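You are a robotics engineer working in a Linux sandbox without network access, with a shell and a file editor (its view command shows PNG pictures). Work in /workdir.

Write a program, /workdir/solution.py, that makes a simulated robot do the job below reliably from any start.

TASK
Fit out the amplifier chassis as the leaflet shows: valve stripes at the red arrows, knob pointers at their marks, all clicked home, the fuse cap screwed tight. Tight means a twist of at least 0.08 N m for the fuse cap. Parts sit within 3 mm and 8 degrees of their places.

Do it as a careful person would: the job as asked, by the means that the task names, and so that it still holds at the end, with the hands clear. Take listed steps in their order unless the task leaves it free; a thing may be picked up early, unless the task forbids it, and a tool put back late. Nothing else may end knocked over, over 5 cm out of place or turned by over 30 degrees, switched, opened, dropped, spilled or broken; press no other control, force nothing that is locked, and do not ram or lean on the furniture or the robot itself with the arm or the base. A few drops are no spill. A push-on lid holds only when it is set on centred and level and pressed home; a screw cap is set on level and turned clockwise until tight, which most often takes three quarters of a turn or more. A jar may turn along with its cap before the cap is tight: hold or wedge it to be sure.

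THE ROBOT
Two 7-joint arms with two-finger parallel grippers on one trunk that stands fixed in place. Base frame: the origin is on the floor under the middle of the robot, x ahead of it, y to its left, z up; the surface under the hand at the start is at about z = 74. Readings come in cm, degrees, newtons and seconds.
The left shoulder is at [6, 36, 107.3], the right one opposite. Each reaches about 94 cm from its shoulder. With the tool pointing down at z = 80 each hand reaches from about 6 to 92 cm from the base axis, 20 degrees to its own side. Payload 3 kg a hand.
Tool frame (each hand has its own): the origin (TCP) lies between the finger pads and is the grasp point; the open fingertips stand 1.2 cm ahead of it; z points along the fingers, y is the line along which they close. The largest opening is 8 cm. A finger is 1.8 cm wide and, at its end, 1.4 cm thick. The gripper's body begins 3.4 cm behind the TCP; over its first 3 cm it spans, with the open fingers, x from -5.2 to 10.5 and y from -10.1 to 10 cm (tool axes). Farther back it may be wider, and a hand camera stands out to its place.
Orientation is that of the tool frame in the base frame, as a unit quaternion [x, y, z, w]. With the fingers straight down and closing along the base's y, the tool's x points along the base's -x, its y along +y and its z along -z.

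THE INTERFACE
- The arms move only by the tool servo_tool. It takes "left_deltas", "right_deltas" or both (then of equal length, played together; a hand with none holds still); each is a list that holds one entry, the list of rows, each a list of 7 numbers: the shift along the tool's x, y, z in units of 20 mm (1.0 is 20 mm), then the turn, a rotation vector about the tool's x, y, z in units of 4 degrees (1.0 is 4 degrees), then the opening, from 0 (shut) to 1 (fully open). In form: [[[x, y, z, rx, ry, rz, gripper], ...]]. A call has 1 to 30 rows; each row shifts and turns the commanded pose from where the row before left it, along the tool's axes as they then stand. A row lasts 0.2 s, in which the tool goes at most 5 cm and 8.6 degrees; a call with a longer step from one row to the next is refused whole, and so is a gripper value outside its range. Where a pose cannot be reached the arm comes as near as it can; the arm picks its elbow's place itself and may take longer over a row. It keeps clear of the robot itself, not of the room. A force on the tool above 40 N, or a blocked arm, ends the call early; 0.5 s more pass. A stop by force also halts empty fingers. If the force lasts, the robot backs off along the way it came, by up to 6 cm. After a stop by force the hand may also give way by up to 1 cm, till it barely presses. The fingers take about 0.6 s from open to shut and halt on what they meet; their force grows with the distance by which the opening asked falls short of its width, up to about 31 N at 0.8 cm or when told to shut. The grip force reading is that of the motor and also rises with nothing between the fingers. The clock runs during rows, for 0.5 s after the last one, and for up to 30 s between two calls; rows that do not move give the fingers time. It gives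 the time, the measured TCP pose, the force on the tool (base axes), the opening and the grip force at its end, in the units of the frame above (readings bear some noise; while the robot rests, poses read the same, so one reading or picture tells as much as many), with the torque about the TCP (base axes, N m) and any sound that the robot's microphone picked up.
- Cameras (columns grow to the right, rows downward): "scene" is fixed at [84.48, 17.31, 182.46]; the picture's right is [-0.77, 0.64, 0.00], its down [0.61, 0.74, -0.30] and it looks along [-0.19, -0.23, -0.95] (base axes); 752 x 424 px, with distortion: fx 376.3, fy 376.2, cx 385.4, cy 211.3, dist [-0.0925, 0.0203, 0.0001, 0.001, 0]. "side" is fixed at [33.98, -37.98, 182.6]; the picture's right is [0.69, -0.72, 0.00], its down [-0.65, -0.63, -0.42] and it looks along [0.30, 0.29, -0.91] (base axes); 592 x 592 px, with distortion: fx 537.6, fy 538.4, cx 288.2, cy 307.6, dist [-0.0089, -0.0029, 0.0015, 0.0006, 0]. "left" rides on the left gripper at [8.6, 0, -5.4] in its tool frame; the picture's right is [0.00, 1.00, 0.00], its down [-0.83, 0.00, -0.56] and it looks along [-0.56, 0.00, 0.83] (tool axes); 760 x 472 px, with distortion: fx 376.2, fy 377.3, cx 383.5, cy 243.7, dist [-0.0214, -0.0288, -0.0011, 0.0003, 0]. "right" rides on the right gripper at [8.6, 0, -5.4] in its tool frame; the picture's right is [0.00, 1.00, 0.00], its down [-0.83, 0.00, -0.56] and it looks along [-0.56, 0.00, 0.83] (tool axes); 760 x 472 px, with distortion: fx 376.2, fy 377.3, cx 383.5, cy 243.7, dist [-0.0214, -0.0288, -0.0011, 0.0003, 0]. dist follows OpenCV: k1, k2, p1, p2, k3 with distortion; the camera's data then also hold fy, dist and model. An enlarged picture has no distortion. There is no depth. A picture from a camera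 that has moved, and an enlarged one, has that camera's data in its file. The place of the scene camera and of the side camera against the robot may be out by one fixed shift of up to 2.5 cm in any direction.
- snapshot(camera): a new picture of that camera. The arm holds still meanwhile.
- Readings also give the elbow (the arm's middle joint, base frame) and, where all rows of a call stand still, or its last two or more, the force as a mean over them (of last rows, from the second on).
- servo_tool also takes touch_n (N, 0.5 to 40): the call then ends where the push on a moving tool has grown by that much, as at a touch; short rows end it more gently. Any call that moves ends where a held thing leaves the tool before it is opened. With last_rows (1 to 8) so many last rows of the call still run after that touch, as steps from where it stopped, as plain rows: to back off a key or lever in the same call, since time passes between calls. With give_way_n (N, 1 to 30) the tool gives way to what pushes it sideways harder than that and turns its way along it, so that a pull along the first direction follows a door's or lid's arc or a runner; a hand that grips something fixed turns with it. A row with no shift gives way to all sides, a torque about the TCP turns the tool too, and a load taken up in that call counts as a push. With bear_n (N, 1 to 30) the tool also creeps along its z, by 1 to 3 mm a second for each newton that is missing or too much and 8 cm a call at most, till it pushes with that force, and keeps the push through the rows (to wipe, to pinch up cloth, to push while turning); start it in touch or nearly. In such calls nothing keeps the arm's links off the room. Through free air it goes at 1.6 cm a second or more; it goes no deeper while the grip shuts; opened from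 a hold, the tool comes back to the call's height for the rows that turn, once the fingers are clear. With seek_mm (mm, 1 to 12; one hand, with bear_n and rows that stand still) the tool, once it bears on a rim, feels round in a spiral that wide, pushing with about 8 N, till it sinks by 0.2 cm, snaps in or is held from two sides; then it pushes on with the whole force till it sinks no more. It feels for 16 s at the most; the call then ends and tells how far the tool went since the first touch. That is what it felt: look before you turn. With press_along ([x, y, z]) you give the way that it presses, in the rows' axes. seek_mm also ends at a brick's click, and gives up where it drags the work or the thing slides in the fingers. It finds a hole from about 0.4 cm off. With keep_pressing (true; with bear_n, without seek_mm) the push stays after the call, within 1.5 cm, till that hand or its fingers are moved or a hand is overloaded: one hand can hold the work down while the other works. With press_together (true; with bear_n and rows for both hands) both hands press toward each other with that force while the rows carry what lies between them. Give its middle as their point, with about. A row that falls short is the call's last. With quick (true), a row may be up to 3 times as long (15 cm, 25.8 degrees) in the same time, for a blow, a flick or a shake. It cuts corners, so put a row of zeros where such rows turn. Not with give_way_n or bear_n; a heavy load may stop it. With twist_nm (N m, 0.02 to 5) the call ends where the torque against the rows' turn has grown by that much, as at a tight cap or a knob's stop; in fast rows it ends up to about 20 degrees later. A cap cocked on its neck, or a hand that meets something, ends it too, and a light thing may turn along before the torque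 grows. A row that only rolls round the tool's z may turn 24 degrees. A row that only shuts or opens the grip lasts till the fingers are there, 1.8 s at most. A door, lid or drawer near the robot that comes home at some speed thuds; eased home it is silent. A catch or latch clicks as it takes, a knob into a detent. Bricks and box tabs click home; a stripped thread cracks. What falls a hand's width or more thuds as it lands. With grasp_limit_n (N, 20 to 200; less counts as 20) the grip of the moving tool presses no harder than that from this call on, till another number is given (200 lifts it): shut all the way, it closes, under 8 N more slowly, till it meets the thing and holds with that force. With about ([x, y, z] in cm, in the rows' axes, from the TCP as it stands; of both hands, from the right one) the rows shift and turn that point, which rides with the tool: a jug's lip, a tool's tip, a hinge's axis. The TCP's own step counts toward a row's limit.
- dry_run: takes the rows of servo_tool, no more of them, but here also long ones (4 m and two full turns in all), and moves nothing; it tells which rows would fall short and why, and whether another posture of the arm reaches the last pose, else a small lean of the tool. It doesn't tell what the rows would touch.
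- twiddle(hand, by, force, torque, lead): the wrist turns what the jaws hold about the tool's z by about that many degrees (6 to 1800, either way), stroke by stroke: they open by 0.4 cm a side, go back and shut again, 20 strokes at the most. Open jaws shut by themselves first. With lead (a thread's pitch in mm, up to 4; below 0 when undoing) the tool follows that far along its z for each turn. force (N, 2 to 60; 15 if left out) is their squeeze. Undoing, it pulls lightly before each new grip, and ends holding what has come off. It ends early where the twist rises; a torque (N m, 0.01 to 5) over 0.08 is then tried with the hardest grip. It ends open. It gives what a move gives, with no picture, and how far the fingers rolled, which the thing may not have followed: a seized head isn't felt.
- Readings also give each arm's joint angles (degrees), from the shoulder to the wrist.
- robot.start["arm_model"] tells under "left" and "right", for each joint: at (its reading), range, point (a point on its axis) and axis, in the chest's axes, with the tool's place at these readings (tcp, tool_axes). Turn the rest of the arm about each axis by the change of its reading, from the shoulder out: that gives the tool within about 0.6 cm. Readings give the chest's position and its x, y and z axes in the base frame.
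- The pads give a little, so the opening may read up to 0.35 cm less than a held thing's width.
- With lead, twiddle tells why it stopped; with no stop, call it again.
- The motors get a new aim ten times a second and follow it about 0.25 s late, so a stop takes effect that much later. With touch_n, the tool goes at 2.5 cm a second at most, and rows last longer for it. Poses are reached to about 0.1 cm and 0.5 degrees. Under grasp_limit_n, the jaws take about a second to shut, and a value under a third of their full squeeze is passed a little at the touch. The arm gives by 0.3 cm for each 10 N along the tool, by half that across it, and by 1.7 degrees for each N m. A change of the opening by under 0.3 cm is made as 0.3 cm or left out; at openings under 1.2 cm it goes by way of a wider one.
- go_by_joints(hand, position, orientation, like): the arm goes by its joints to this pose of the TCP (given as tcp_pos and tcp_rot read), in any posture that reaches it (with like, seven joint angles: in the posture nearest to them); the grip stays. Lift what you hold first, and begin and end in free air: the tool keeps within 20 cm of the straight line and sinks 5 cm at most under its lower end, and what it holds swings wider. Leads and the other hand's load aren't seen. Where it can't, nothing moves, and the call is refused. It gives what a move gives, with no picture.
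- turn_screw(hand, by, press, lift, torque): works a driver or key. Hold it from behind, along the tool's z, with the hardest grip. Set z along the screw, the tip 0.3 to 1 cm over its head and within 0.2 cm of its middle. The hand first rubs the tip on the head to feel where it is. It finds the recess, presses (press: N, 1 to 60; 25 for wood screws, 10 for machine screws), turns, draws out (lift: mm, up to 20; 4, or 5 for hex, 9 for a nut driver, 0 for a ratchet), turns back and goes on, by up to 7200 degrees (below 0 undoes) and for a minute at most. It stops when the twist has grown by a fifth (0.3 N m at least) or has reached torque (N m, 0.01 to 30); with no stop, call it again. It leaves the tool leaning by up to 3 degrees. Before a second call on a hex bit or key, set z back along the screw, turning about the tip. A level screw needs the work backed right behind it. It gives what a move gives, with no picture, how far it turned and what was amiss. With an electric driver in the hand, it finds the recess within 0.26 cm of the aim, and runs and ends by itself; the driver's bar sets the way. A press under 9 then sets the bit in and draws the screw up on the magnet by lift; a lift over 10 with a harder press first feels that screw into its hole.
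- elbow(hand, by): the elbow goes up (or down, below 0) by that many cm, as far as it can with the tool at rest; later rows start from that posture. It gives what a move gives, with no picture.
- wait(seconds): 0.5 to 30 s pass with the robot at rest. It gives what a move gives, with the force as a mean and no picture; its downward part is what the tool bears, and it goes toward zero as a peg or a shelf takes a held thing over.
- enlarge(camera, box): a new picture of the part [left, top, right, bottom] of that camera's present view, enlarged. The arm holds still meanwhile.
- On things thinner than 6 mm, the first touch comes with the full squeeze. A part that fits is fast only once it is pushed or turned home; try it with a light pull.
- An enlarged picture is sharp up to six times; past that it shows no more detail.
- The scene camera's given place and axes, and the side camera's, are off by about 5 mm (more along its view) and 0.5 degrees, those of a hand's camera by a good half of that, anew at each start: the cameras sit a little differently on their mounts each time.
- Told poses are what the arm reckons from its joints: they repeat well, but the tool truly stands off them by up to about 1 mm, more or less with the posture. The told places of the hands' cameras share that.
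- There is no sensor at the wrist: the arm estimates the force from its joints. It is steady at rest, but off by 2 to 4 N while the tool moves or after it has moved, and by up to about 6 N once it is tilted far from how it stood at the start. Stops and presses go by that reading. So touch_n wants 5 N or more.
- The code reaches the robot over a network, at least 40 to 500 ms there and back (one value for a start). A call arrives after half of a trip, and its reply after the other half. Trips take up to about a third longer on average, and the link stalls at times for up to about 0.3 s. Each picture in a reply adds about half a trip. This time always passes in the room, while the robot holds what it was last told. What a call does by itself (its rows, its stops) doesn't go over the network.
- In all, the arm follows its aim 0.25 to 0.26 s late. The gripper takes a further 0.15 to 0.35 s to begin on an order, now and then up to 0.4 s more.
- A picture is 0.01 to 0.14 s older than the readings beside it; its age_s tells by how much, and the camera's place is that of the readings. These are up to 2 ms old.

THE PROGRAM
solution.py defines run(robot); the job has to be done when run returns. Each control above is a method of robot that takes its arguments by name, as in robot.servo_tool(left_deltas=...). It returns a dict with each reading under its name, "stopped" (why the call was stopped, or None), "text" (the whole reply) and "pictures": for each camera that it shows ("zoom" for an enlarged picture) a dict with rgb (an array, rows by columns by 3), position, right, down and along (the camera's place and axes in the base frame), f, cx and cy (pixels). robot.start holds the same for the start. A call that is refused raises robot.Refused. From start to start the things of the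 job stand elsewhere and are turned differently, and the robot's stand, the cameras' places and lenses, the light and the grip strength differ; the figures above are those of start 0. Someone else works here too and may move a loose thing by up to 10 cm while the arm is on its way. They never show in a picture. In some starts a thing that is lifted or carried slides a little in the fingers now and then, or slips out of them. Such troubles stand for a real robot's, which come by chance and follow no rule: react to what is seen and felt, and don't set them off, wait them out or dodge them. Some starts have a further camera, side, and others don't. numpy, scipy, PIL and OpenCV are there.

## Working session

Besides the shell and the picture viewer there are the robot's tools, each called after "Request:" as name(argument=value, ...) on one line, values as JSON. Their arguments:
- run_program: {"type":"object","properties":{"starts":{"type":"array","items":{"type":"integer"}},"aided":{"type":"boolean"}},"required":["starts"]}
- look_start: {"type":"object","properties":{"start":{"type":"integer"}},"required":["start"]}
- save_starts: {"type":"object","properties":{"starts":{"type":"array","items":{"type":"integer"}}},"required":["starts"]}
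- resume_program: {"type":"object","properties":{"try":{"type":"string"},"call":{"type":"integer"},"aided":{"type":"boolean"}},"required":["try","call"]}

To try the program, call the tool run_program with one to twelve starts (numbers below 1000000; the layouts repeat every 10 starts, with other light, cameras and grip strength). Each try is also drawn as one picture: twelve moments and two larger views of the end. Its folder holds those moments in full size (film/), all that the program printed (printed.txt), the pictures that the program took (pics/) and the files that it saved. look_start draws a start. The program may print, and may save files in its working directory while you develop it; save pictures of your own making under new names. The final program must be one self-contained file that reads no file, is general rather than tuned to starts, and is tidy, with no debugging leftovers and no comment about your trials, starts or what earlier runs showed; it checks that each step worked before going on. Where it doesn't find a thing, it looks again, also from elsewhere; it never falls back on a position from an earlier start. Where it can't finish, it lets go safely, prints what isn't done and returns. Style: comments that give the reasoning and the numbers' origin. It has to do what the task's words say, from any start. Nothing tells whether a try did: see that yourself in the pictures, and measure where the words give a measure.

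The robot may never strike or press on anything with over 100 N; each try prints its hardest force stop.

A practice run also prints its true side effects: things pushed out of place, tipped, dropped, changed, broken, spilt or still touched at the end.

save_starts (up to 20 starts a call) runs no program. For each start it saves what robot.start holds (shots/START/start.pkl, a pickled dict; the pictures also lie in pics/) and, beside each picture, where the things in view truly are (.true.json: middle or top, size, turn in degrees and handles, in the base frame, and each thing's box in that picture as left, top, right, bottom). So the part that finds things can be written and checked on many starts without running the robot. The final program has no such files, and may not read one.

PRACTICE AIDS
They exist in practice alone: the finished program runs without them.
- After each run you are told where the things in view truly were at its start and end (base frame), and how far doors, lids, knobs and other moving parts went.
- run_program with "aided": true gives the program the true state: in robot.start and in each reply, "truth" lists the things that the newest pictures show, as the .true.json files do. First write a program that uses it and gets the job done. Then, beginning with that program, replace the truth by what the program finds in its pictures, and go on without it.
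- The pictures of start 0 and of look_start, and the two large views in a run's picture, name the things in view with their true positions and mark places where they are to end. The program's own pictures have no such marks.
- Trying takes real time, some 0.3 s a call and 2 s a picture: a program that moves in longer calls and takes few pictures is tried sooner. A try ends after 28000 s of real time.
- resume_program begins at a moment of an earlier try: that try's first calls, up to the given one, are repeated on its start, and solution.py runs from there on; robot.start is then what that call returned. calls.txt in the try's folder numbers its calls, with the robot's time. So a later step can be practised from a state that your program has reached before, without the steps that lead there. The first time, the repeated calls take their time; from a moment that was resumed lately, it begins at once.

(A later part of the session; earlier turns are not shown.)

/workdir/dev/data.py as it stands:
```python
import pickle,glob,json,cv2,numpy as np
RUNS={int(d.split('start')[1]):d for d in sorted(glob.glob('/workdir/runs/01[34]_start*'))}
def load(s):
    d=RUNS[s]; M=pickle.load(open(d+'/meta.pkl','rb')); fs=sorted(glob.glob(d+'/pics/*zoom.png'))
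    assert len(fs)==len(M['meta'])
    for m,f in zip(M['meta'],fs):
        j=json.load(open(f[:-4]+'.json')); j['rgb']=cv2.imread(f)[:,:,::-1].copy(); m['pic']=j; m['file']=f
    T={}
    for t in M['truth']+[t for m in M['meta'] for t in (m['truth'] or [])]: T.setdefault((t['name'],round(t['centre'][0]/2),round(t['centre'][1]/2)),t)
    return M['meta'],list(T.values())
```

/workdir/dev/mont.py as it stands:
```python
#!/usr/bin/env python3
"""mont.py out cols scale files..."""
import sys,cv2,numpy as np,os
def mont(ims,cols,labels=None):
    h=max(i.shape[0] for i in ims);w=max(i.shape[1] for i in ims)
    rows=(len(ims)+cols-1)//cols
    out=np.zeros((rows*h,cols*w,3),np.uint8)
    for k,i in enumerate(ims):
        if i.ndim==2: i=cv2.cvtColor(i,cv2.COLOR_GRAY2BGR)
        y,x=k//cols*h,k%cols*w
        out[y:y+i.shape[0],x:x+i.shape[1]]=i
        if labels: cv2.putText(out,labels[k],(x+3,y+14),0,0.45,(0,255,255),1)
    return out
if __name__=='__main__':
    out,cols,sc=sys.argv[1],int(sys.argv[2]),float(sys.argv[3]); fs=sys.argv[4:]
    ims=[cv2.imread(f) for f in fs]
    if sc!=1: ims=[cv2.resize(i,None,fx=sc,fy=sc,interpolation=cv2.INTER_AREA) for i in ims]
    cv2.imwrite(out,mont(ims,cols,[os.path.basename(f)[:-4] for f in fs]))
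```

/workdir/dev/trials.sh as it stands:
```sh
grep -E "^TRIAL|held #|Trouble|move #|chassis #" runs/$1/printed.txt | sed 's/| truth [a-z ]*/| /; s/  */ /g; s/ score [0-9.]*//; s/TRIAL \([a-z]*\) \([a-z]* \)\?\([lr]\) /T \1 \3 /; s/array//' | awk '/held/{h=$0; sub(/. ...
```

```bash
cd /workdir; bash dev/trials.sh 018_start13 | cut -c1-150; bash dev/trials.sh 018_start15 | grep -A40 "^T output" | head -30; echo; grep "chassis #" runs/018_start12/printed.txt | sed 's/array//; s/  */ /g' | cut -c10-70 | paste - - - | head -14
```

```text
 move #91 right cost 37.8 lean 10/0 w 3.5 op 5.5 from [ 71.65 -23.8 77.18] to [ 72.55 -32.47 77.2 ]  
 move #107 right cost 18.7 lean 30/60 w 3.5 op 5.5 from [ 73.52 -31.1 76.66] to [ 65.2 -31.8 77.85]  
 move #124 right cost 1.3 lean 0/0 w 3.5 op 5.5 from [ 65.26 -31.63 79.55] to [74.78 -6.79 84.15] SEAT  
T filter r d=(.00,.00,0) slant light 1.22 hard .0 SNAP off [-.04 -.08] F [-4.7,-.9,29.8] <<  | [74.8,-6.8,85.0] tilt 1 yaw -64.0(([-.06,-.01,-.03]),.8
T filter r d=(.00,.00,0) straight light 1.22 hard .06 SNAP off [-.02 .05] F [.1,.2,1.9] <<  | [74.8,-6.8,85.0] tilt 1 yaw -64.0(([-.03,.05,-.02]),.88)
T filter r d=(.10,.00,0) slant light 1.41 hard None  off [-.02 .02] F [.3,2.1,-.8] <<  | [74.7,-6.7,84.8] tilt 0 yaw -63.0(([-.02,-.02,-.01]),.89)
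T filter r d=(-.10,.00,0) slant light .82 hard -.02 SNAP off [0. .01] F [-2.9,-1.2,21.7] <<  | [74.9,-6.9,85.0] tilt 0 yaw -64.0(([-.02,-0. ,-.02]),.8
T filter r d=(.00,.10,0) slant light 1.36 hard None  off [.01 .01] F [.2,1.0,.5] <<  | [74.7,-6.9,84.9] tilt 0 yaw -63.0(([ .01,0. ,-.03]),.88)
T filter r d=(.00,-.10,0) slant light 1.34 hard None  off [0. .04] F [.5,.9,-.2] <<  | [74.9,-6.7,85.0] tilt 0 yaw -63.0(([-.02,0. ,-.02]),.89)
T filter r d=(.20,.00,0) slant light 1.49 hard None  off [-.06 -0. ] F [1.2,.5,.7] <<  | [74.8,-7.0,85.0] tilt 0 yaw -63.0(([ .03,-0. ,-.02]),.87)
T filter r d=(-.20,.00,0) slant light .58 hard .0 SNAP off [.08 .05] F [-1.8,.0,26.6] <<  | [75.0,-6.9,84.9] tilt 1 yaw -63.0(([-.01,.01,-.01]),.87)
T filter r d=(.00,.20,0) slant light 1.33 hard None  off [-.01 -.14] F [1.1,.3,-.4] <<  | [74.7,-6.9,85.2] tilt 0 yaw -63.0(([-.01,.03,-.01]),.87)
T filter r d=(.00,-.20,0) slant light 1.50 hard None  off [.03 .03] F [2.1,1.1,.7] <<  | [74.8,-6.7,85.0] tilt 0 yaw -63.0(([ 0. ,-.03,-.03]),.89)
T filter r d=(.32,.00,0) slant light 1.50 hard None  off [-.02 -.04] F [1.0,.0,-.1] <<  | [74.8,-6.8,85.0] tilt 0 yaw -63.0(([-.01,-0. ,-.02]),.88)
T filter r d=(-.32,.00,0) slant light 1.35 hard None  off [.05 0. ] F [1.5,.8,-.3] <<  | [74.9,-6.8,85.1] tilt 0 yaw -63.0(([ .04,-.01,-.03]),.89)
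T filter r d=(.00,.32,0) slant light 1.51 hard None  off [-.05 -.03] F [2.2,.9,.0] <<  | [74.8,-6.8,85.1] tilt 0 yaw -63.0(([-.01,.03,-.02]),.89)
T filter r d=(.00,-.32,0) slant light 1.51 hard None  off [.02 .02] F [.7,.5,1.3] <<  | [74.9,-6.9,85.0] tilt 0 yaw -63.0(([-.01,.01,-.02]),.87)
T filter r d=(.20,.10,0) seek light 1.51 hard None  off [.05 0. ] F [.8,1.3,1.7] <<  | [74.8,-6.8,85.0] tilt 0 yaw -62.0(([-0. ,-.01,-.02]),.88)
T filter r d=(-.20,-.10,0) seek light 1.00 hard .0 SNAP off [.11 .09] F [-1.1,.7,2.4] <<  | [75.0,-6.8,84.9] tilt 0 yaw -63.0(([-0. ,-0. ,-.03]),.88)
T filter r d=(.00,.00,0) straight light .54 hard -.02 SNAP off [-.09 .03] F [-11.8,-3.1,3.1] <<  | [74.8,-6.8,84.9] tilt 0 yaw -63.0(([ 0. ,.02,-.02])
T filter r d=(.10,.00,0) straight light 1.35 hard None  off [-.05 .02] F [.7,1.1,.1] <<  | [74.8,-6.8,85.1] tilt 1 yaw -62.0(([-.01,-0. ,-.02]),.89)
T filter r d=(-.10,.00,0) straight light .76 hard -.02 SNAP off [0. .07] F [-11.0,-3.1,26.7] <<  | [75.0,-6.8,85.0] tilt 1 yaw -63.0(([ 0. ,-.02,-.01]
 move #252 right cost 6.2 lean 7/7 w .6 op 2.6 from [ 76.06 -40. 77.93] to [ 68.92 -14.48 82.56] SEAT  
T fuse r d=(.00,.00,0) slant light .39 hard None  off [-.04 -0. ] F [.4,.5,1.2] <<  | [69.0,-14.5,84.3] tilt 0 yaw -8.0(([.12,0. ,.01]),.87)
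T fuse r d=(.10,.00,0) slant light .40 hard None  off [-.01 -.05] F [.4,1.2,.5] <<  | [68.9,-14.5,84.4] tilt 0 yaw -79.0(([ .03,0. ,-0. ]),.87)
T fuse r d=(-.10,.00,0) slant light .93 hard None  off [ .11 -.03] F [3.6,2.5,-1.4] <<  | [68.9,-14.6,84.4] tilt 0 yaw -8.0(([ .03,.02,-0. ]),.87)
T fuse r d=(.00,.10,0) slant light .41 hard None  off [-0. -.05] F [1.8,.8,1.2] <<  | [68.7,-14.5,84.4] tilt 0 yaw -79.0(([.03,.02,.01]),.87)
T fuse r d=(.00,-.10,0) slant light .40 hard None  off [.03 .05] F [3.8,4.8,.5] <<  | [68.8,-14.5,84.5] tilt 0 yaw -79.0(([.01,.01,0. ]),.88)
T fuse r d=(.20,.00,0) slant light .37 hard None  off [-.02 -0. ] F [.6,1.7,.3] <<  | [68.8,-14.6,84.4] tilt 0 yaw -79.0(([-.03,-.02,-0. ]),.87)
T fuse r d=(-.20,.00,0) slant light 2.17 hard None  off [ .05 -.06] F [1.0,.4,.3] <<  | [68.9,-14.6,84.4] tilt 0 yaw -79.0(([-.01,.03,0. ]),.88)
T fuse r d=(.00,.20,0) slant light 2.17 hard None  off [.02 .04] F [1.8,.7,.3] <<  | [68.6,-14.6,84.4] tilt 0 yaw -79.0(([ .02,-.02,-0. ]),.87)
T fuse r d=(.00,-.20,0) slant light 2.15 hard None  off [.08 .03] F [-.2,.8,1.9] <<  | [68.8,-14.3,84.4] tilt 0 yaw -79.0(([ .01,-.01,-0. ]),.88)
T fuse r d=(.32,.00,0) slant light 2.17 hard None  off [ .04 -.01] F [.9,1.1,.2] <<  | [68.8,-14.7,84.4] tilt 0 yaw -79.0(([ 0.,-0.,0.]),.88)
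T fuse r d=(-.32,.00,0) slant light 2.18 hard None  off [ .07 -0. ] F [1.6,.6,1.3] <<  | [68.8,-14.6,84.5] tilt 1 yaw -79.0(([-.02,-.02,-.01]),.87)
T fuse r d=(.00,.32,0) slant light 2.14 hard None  off [ .05 -.02] F [1.0,1.1,1.0] <<  | [68.8,-14.5,84.4] tilt 1 yaw -79.0(([-.02,-.01,-0. ]),.87)
T fuse r d=(.00,-.32,0) slant light 2.14 hard None  off [.05 .06] F [.9,.5,.3] <<  | [68.8,-14.5,84.5] tilt 1 yaw -79.0(([-.01,-0. ,-0. ]),.87)
 move #334 right cost 5.2 lean 0/0 w 2.3 op 4.3 from [ 62.57 -43.69 77.3 ] to [ 69.03 -14.48 83.33] SEAT  
T fuse r d=(.00,.00,0) slant light .24 hard None  off [.02 .01] F [2.3,-.4,2.0] <<  (([.02,0. ,0. ]),.87)
T fuse r d=(.10,.00,0) slant light .26 hard None  off [-.07 -.01] F [1.5,.6,1.4] <<  (([-.01,.02,0. ]),.85)
T fuse r d=(-.10,.00,0) slant light .79 hard None  off [-.03 -0. ] F [.3,1.2,1.3] <<  (([-.02,-.03,-0. ]),.89)
T fuse r d=(.00,.10,0) slant light .28 hard None  off [ .03 -.08] F [.8,-1.0,.8] <<  (([-.01,.01,0. ]),.87)
T fuse r d=(.00,-.10,0) slant light .33 hard None  off [.03 .09] F [1.6,1.4,3.4] <<  (([-.03,.01,-0. ]),.86)
T fuse r d=(.20,.00,0) slant light .85 hard None  off [-.01 .03] F [1.1,1.4,1.1] <<  (([.01,.01,0. ]),.87)
T fuse r d=(-.20,.00,0) slant light .85 hard None  off [.03 .05] F [1.6,2.0,2.1] <<  (([-.02,-.02,-0. ]),.89)
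T fuse r d=(.00,.20,0) slant light .85 hard None  off [-.02 .07] F [1.6,.7,1.7] <<  (([ .01,-0. ,0. ]),.89)
T fuse r d=(.00,-.20,0) slant light .85 hard None  off [ .06 -.01] F [1.2,2.0,1.2] <<  (([-.01,.03,0. ]),.89)
T fuse r d=(.32,.00,0) slant light .86 hard None  off [-.01 .02] F [.9,2.6,1.0] <<  (([-0. ,-.01,-0. ]),.89)
T fuse r d=(-.32,.00,0) slant light .84 hard None  off [-0. .02] F [1.3,.9,.7] <<  (([0. ,.02,0. ]),.87)
T fuse r d=(.00,.32,0) slant light .85 hard None  off [ .03 -.03] F [1.1,.8,.3] <<  (([-.01,-.03,-0. ]),.89)
T fuse r d=(.00,-.32,0) slant light .86 hard None  off [ .02 -.02] F [2.1,1.2,2.0] <<  (([-0.,-0.,-0.]),.87)
T output l d=(.00,.00,0) slant light 1.10 hard 1.05  off [.07 .01] F [.9,1.4,4.0] <<  | [76.6,21.4,86.5] tilt 1 yaw -89.0(([-.08,.02,.01]),.88)
T output l d=(.00,.00,0) straight light 1.04 hard 1.06  off [.17 .02] F [3.3,.1,3.4] <<  | [76.4,21.4,86.4] tilt 0 yaw -89.0(([-.04,.06,.01]),.88)
T output l d=(.10,.00,0) slant light 1.06 hard 1.03  off [.06 .04] F [2.8,.9,3.2] <<  | [76.5,21.6,86.3] tilt 1 yaw -89.0(([-.03,-.01,.01]),.88)
T output l d=(-.10,.00,0) slant light 1.06 hard 1.05  off [ .1 -.04] F [1.4,.6,3.0] <<  | [76.7,21.5,86.4] tilt 1 yaw -89.0(([.01,.01,.01]),.88)
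T output l d=(.00,.10,0) slant light 1.05 hard .91  off [-.05 .05] F [.0,1.9,1.1] <<  | [76.5,21.5,86.4] tilt 1 yaw -89.0(([ .01,-.01,.01]),.88)
T output l d=(.00,-.10,0) slant light .83 hard -.02 SNAP off [-.07 .1 ] F [-3.8,3.6,3.3] <<  | [76.5,21.6,86.5] tilt 1 yaw -89.0(([-.01,-.01,.01]),.88)
T output l d=(.20,.00,0) slant light 1.07 hard 1.07  off [.05 .04] F [1.8,.0,3.1] <<  | [76.6,21.5,86.4] tilt 1 yaw -88.0(([-.01,-.01,0. ]),.88)
T output l d=(-.20,.00,0) slant light .72 hard -.05 SNAP off [.05 .09] F [-1.5,1.3,28.9] <<  | [76.8,21.6,86.4] tilt 1 yaw -88.0(([-.02,-.01,.01]),.89)
T output l d=(.00,.20,0) slant light 1.08 hard 1.06  off [.04 .01] F [2.0,.5,3.1] <<  | [76.7,21.5,86.5] tilt 1 yaw -88.0(([.01,.01,.01]),.88)
T output l d=(.00,-.20,0) slant light 1.08 hard 1.04  off [.02 .01] F [2.2,.8,4.0] <<  | [76.7,21.5,86.5] tilt 0 yaw -87.0(([ 0. ,.02,-0. ]),.88)
T output l d=(.32,.00,0) slant light 1.05 hard 1.04  off [ .04 -0. ] F [2.6,.2,4.0] <<  | [76.6,21.3,86.4] tilt 0 yaw -87.0(([ 0. ,-0. ,.01]),.88)
T output l d=(-.32,.00,0) slant light .73 hard -.07 SNAP off [.03 .14] F [2.5,2.5,29.0] <<  | [76.6,21.5,86.5] tilt 0 yaw -87.0(([ .01,-.01,.01]),.88)
T output l d=(.00,.32,0) slant light 1.04 hard 1.03  off [.06 .02] F [2.1,.0,3.7] <<  | [76.7,21.5,86.5] tilt 1 yaw -87.0(([ .01,-.02,.01]),.88)
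T output l d=(.00,-.32,0) slant light 1.04 hard 1.03  off [.06 .02] F [1.0,1.3,3.1] <<  | [76.7,21.4,86.5] tilt 1 yaw -87.0(([-.02,-.01,.01]),.88)
T output l d=(.00,.00,4) slant light .73 hard -.1 SNAP off [-.16 .07] F [-1.7,1.5,28.9] <<  | [76.6,21.5,86.5] tilt 1 yaw -83.0(([-.01,.03,.01]),.89)
T output l d=(.00,.00,-4) slant light 1.02 hard 1.0  off [.08 .05] F [3.6,.3,3.0] <<  | [76.7,21.5,86.5] tilt 0 yaw -9.0(([ 0. ,-.01,.01]),.88)
T output l d=(.00,.00,8) slant light 1.02 hard .87  off [-.03 .07] F [-.5,1.0,1.8] <<  | [76.6,21.4,86.5] tilt 0 yaw -78.0(([-0. ,.03,0. ]),.89)
T output l d=(.00,.00,-8) slant light .99 hard .99  off [.02 .06] F [1.3,.2,3.5] <<  | [76.6,21.5,86.5] tilt 1 yaw -93.0(([ .02,-0. ,.02]),.89)
T output l d=(.00,.00,14) slant light .69 hard -.07 SNAP off [-.07 -0. ] F [-2.7,3.8,28.3] <<  | [76.7,21.6,86.6] tilt 1 yaw -71.0(([-.02,.01,.01]),.89)
T output l d=(.00,.00,-14) slant light 1.03 hard 1.01  off [ .08 -.04] F [1.5,.3,3.1] <<  | [76.7,21.6,86.6] tilt 1 yaw -98.0(([ .01,-.04,.01]),.88)
T output l d=(.20,.10,0) seek light 1.01 hard -.07 SNAP off [-.24 .06] F [2.5,-.2,.9] <<  | [76.6,21.5,86.4] tilt 1 yaw -84.0(([.02,0. ,.01]),.89)
T output l d=(-.20,-.10,0) seek light .68 hard -.09 SNAP off [.21 .06] F [-.2,-.6,1.9] <<  | [76.6,21.7,86.4] tilt 1 yaw -84.0(([-.03,.03,.01]),.88)
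T output l d=(.00,.00,0) straight light .73 hard -.09 SNAP off [-.03 -.01] F [-6.8,3.9,3.8] <<  | [76.6,21.7,86.4] tilt 2 yaw -84.0(([.01,0. ,.01]),.88)
T output l d=(.10,.00,0) straight light .86 hard -.09 SNAP off [-.05 -.04] F [-8.6,1.4,28.9] <<  | [76.7,21.6,86.5] tilt 2 yaw -84.0(([.01,.01,.01]),.88)
T output l d=(-.10,.00,0) straight light .62 hard -.12 SNAP off [.11 .02] F [-8.4,3.2,29.7] <<  | [76.5,21.6,86.6] tilt 3 yaw -83.0(([ .02,-.01,.01]),.88)
 move #921 left cost .0 lean 0/0 w 2.8 op 4.8 from [76.47 21.57 87.44] to [76.51 21.51 87.44] SEAT  

#23 n 310 (([-0. , -0.01, 0.02]), 0.88)	#23 n 359 (([-0.02, 0. , 0. ]), 0.89)	#23 n 386 (([-0.02, 0.01, -0.01]), 0.89)
#23 n 350 (([ 0.02, -0.04, -0. ]), 0.88)	#23 n 409 (([ 0.06, 0.01, -0.02]), 0.86)	#23 n 307 (([-0.02, 0. , -0. ]), 0.89)
#23 n 376 (([-0.01, 0.01, 0.01]), 0.88)	#23 n 236 (([0.01, 0.05, 0.01]), 0.88)	#133 n 43 (([-0.01, 0.1 , 0.01]), 0.8)
#139 n 46 (([-0.09, -0.05, -0.01]), 0.79)	#145 n 47 (([-0.03, -0.03, 0. ]), 0.8)	#150 n 47 (([-0.02, -0.02, 0. ]), 0.77)
#156 n 47 (([-0.03, -0.02, -0.01]), 0.53)	#161 n 49 (([-0.01, 0.01, -0. ]), 0.55)	#168 n 45 None
#198 n 308 (([-0.03, -0.02, 0. ]), 0.88)	#198 n 355 (([0.01, 0.01, 0. ]), 0.89)	#198 n 384 (([-0.02, -0.02, 0. ]), 0.88)
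#198 n 329 (([ 0.01, -0.03, -0.01]), 0.88)	#198 n 413 (([0.04, 0.03, 0.01]), 0.86)	#198 n 310 (([-0.01, -0. , 0. ]), 0.89)
#198 n 376 (([-0.01, -0. , -0. ]), 0.88)	#198 n 239 (([ 0. , 0.05, -0.01]), 0.88)	#279 n 74 (([ 0.06, -0. , -0. ]), 0.83)
#285 n 82 (([ 0.02, -0.02, 0.01]), 0.74)	#291 n 77 (([ 0.01, -0.03, 0.01]), 0.75)	#297 n 77 (([-0.12, -0.1 , -0. ]), 0.78)
#303 n 75 (([-0.01, -0. , -0. ]), 0.59)	#308 n 77 (([-0.06, -0.01, -0. ]), 0.65)	#313 n 77 (([-0.11, -0.08, 0.01]), 0.78)
#318 n 79 (([-0.07, -0.08, 0. ]), 0.82)	#324 n 80 (([-0.1 , -0.07, 0. ]), 0.82)	#329 n 79 (([-0.08, -0.04, -0. ]), 0.83)
#335 n 68 (([-0.05, -0.05, -0. ]), 0.83)	#340 n 69 (([-0.05, -0.03, -0.01]), 0.84)	#346 n 65 (([-0.04, -0.01, 0. ]), 0.82)
#352 n 65 (([-0.01, -0. , -0. ]), 0.81)	#358 n 78 (([ 0.03, -0.01, -0. ]), 0.84)	#364 n 57 (([-0.08, 0.02, -0. ]), 0.77)
#370 n 77 (([0.01, 0.01, 0.01]), 0.81)	#376 n 59 (([-0.04, 0.01, -0. ]), 0.79)	#382 n 81 (([ 0.05, -0. , 0.01]), 0.82)
```

```bash
cd /workdir; ls runs/018_start12 | head -80 | tr '\n' ' '; cat dev/show.py; python3 dev/show.py 018_start12 3 0.7 o133 o156 o168 o279 o370 o382
```

```text
calls.txt film film.png k0102_held.pkl k0118_held.pkl k0133_held.pkl k0139_held.pkl k0145_held.pkl k0150_held.pkl k0156_held.pkl k0161_held.pkl k0168_held.pkl k0170_held.pkl k0279_held.pkl k0285_held.pkl k0291_held.pkl k0297_held.pkl k0303_held.pkl k0308_held.pkl k0313_held.pkl k0318_held.pkl k0324_held.pkl k0329_held.pkl k0335_held.pkl k0340_held.pkl k0346_held.pkl k0352_held.pkl k0358_held.pkl k0364_held.pkl k0370_held.pkl k0376_held.pkl k0382_held.pkl k0388_held.pkl k0394_held.pkl k0400_held.pkl k0406_held.pkl k0411_held.pkl k0416_held.pkl k0421_held.pkl o0102_held.jpg o0118_held.jpg o0133_held.jpg o0139_held.jpg o0145_held.jpg o0150_held.jpg o0156_held.jpg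 o0161_held.jpg o0168_chassis.jpg o0168_held.jpg o0170_held.jpg o0279_held.jpg o0285_held.jpg o0291_held.jpg o0297_held.jpg o0303_held.jpg o0308_held.jpg o0313_held.jpg o0318_held.jpg o0324_held.jpg o0329_held.jpg o0335_held.jpg o0340_held.jpg o0346_held.jpg o0352_held.jpg o0358_held.jpg o0364_held.jpg o0370_held.jpg o0376_held.jpg o0382_held.jpg o0388_held.jpg o0394_held.jpg o0400_held.jpg o0406_held.jpg o0411_held.jpg o0416_held.jpg o0421_held.jpg pics printed.txt solution.py """show.py run cols scale n n n ... : montage of the zooms at these calls (or o-files by name)"""
exec(open('/workdir/dev/runpics.py').read())
run,cols,sc=sys.argv[1],int(sys.argv[2]),float(sys.argv[3]); Z=zooms(run); ims=[];L=[]
for a in sys.argv[4:]:
    if '-' in a: fs=[(n,Z[n]) for n in Z if int(a.split('-')[0])<=n<=int(a.split('-')[1])]
    elif a[0]=='o': fs=[(a,f) for f in sorted(glob.glob(f'/workdir/runs/{run}/o{int(a[1:]):04d}_*.jpg'))]
    else: fs=[(a,Z[int(a)])]
    for n,f in fs: ims.append(cv2.resize(cv2.imread(f),None,fx=sc,fy=sc,interpolation=cv2.INTER_AREA)); L.append(str(n))
cv2.imwrite('/workdir/pics/a.png',mont(ims,cols,L))
```

View /workdir/pics/a.png

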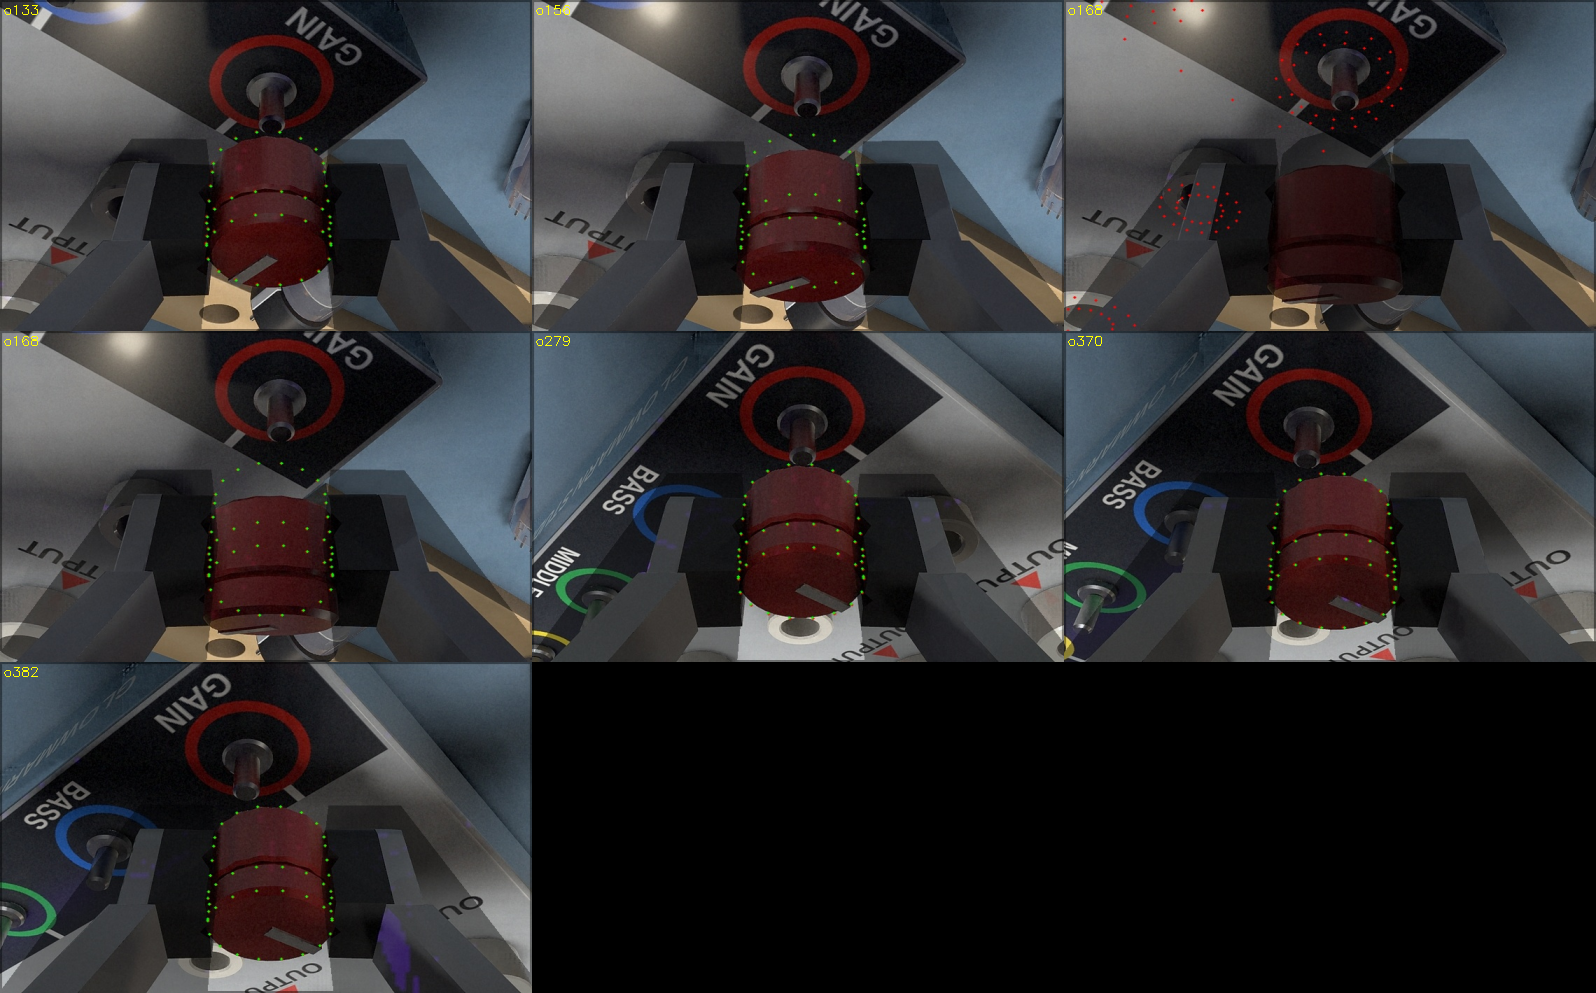

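```bash
cd /workdir; cat dev/runpics.py; cat dev/env.py | head -30
```

```text
exec(open("/workdir/dev/env.py").read())
import json,re
def zooms(run):
    """call number -> picture dict"""
    calls=[l.split() for l in open(f'/workdir/runs/{run}/calls.txt')]
    ns=[int(c[0]) for c in calls if 'enlarge' in c]
    fs=sorted(glob.glob(f'/workdir/runs/{run}/pics/*_zoom.png'),key=lambda f:int(os.path.basename(f).split('_')[0]))
    return dict(zip(ns,fs))
def pic(f):
    d=json.load(open(f[:-3]+'json')); d['rgb']=cv2.imread(f)[:,:,::-1].copy(); return d
import pickle
def run_arms(run):
    A={}
    for f in sorted(glob.glob(f'/workdir/runs/{run}/k*.pkl')):
        d=pickle.load(open(f,'rb'))
        if d['side'] not in A: a=A[d['side']]=FakeArm(d['side']); a.mount,a.white,a.load=d['mount'],d['white'],None; a.lens=np.linalg.inv(d['tool'])@d['told']
    return A
def run_view(run,n,target,cache={}):
    if run not in cache: cache[run]=zooms(run),run_arms(run),{int(l.split()[0]):l for l in open(f'/workdir/runs/{run}/calls.txt')}
    Z,A,C=cache[run]; arm=A['left' if 'left' in C[n] else 'right']; v=View(pic(Z[n]),arm,np.asarray(target,float)); return v
def kept(run,name='held'):
    Z=zooms(run)
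    for f in sorted(glob.glob(f'/workdir/runs/{run}/k*_{name}.pkl')):
        d=pickle.load(open(f,'rb')); a=FakeArm(d['side']); a.mount,a.white,a.tool,a.load=d['mount'],d['white'],d['tool'],None
        v=View(pic(Z[d['n']]),a,place_of(d['guess']))
        for finger in np.split(fingers(d['opening'] + 0.1), 2): v.hide(carry(v.tool, finger * [1.15, 1.0, 1.0] + 0.1 * UP))
        yield d,v,{q.kind.name:q.kind for q in SEATS}[d['kind']]
import sys,glob,time; sys.path.insert(0,'/workdir/dev')
from data import load,RUNS
from mont import mont
for f in sorted(glob.glob('/workdir/src/[0-9]*.py')): exec(compile(open(f).read(),f,'exec'))
class FakeArm:
    def __init__(s,side): s.side=side; s.mount=np.eye(4); s.white=np.ones(3); s.tool=None
def views_of(s):
    M,T=load(s); arms={k:FakeArm(k) for k in('left','right')}; V=[]
    for m in M:
        v=View(m['pic'],arms[m['side']],m['target']); v.tag=m['tag']; v.tool=m['tool']; v.file=m['file']; v.target=m['target']
        for sg in(-1,1): v.hide(carry(m['tool'],np.r_[corners((-1.1,1.1),(sg*3.9,sg*5.6),(1.35,-1)),corners((-1.3,1.3),(sg*3.9,sg*7),(-3.5,-2))]))
        V.append(v)
    return V,T,arms
def draw(v,items,gain=1.0):
    im=np.ascontiguousarray((255*np.clip(v.rgb[:,:,::-1]*gain/255.,0,1)**0.8).astype(np.uint8))
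    for shape,pose,*c in items:
        X,T,w=v.outline(shape,pose[None])
        for u in v.project(X[0][w[0]>0]):
            if abs(u).max()<3000: cv2.circle(im,(int(u[0]*16),int(u[1]*16)),20,c[0] if c else (0,255,0),-1,cv2.LINE_AA,4)
    return im
def crop(v,im,X,cm,size=260):
    u=v.project(np.array([X]))[0]; h=cm*v.f/norm(X-place_of(v.camera))/2; k=size/(2*h)
    return cv2.warpAffine(im,np.array([[k,0,-(u[0]-h)*k],[0,k,-(u[1]-h)*k]]),(size,size),flags=cv2.INTER_AREA if k<1 else cv2.INTER_CUBIC)
import os; DEBUG=os.environ.get('DEBUG')
```

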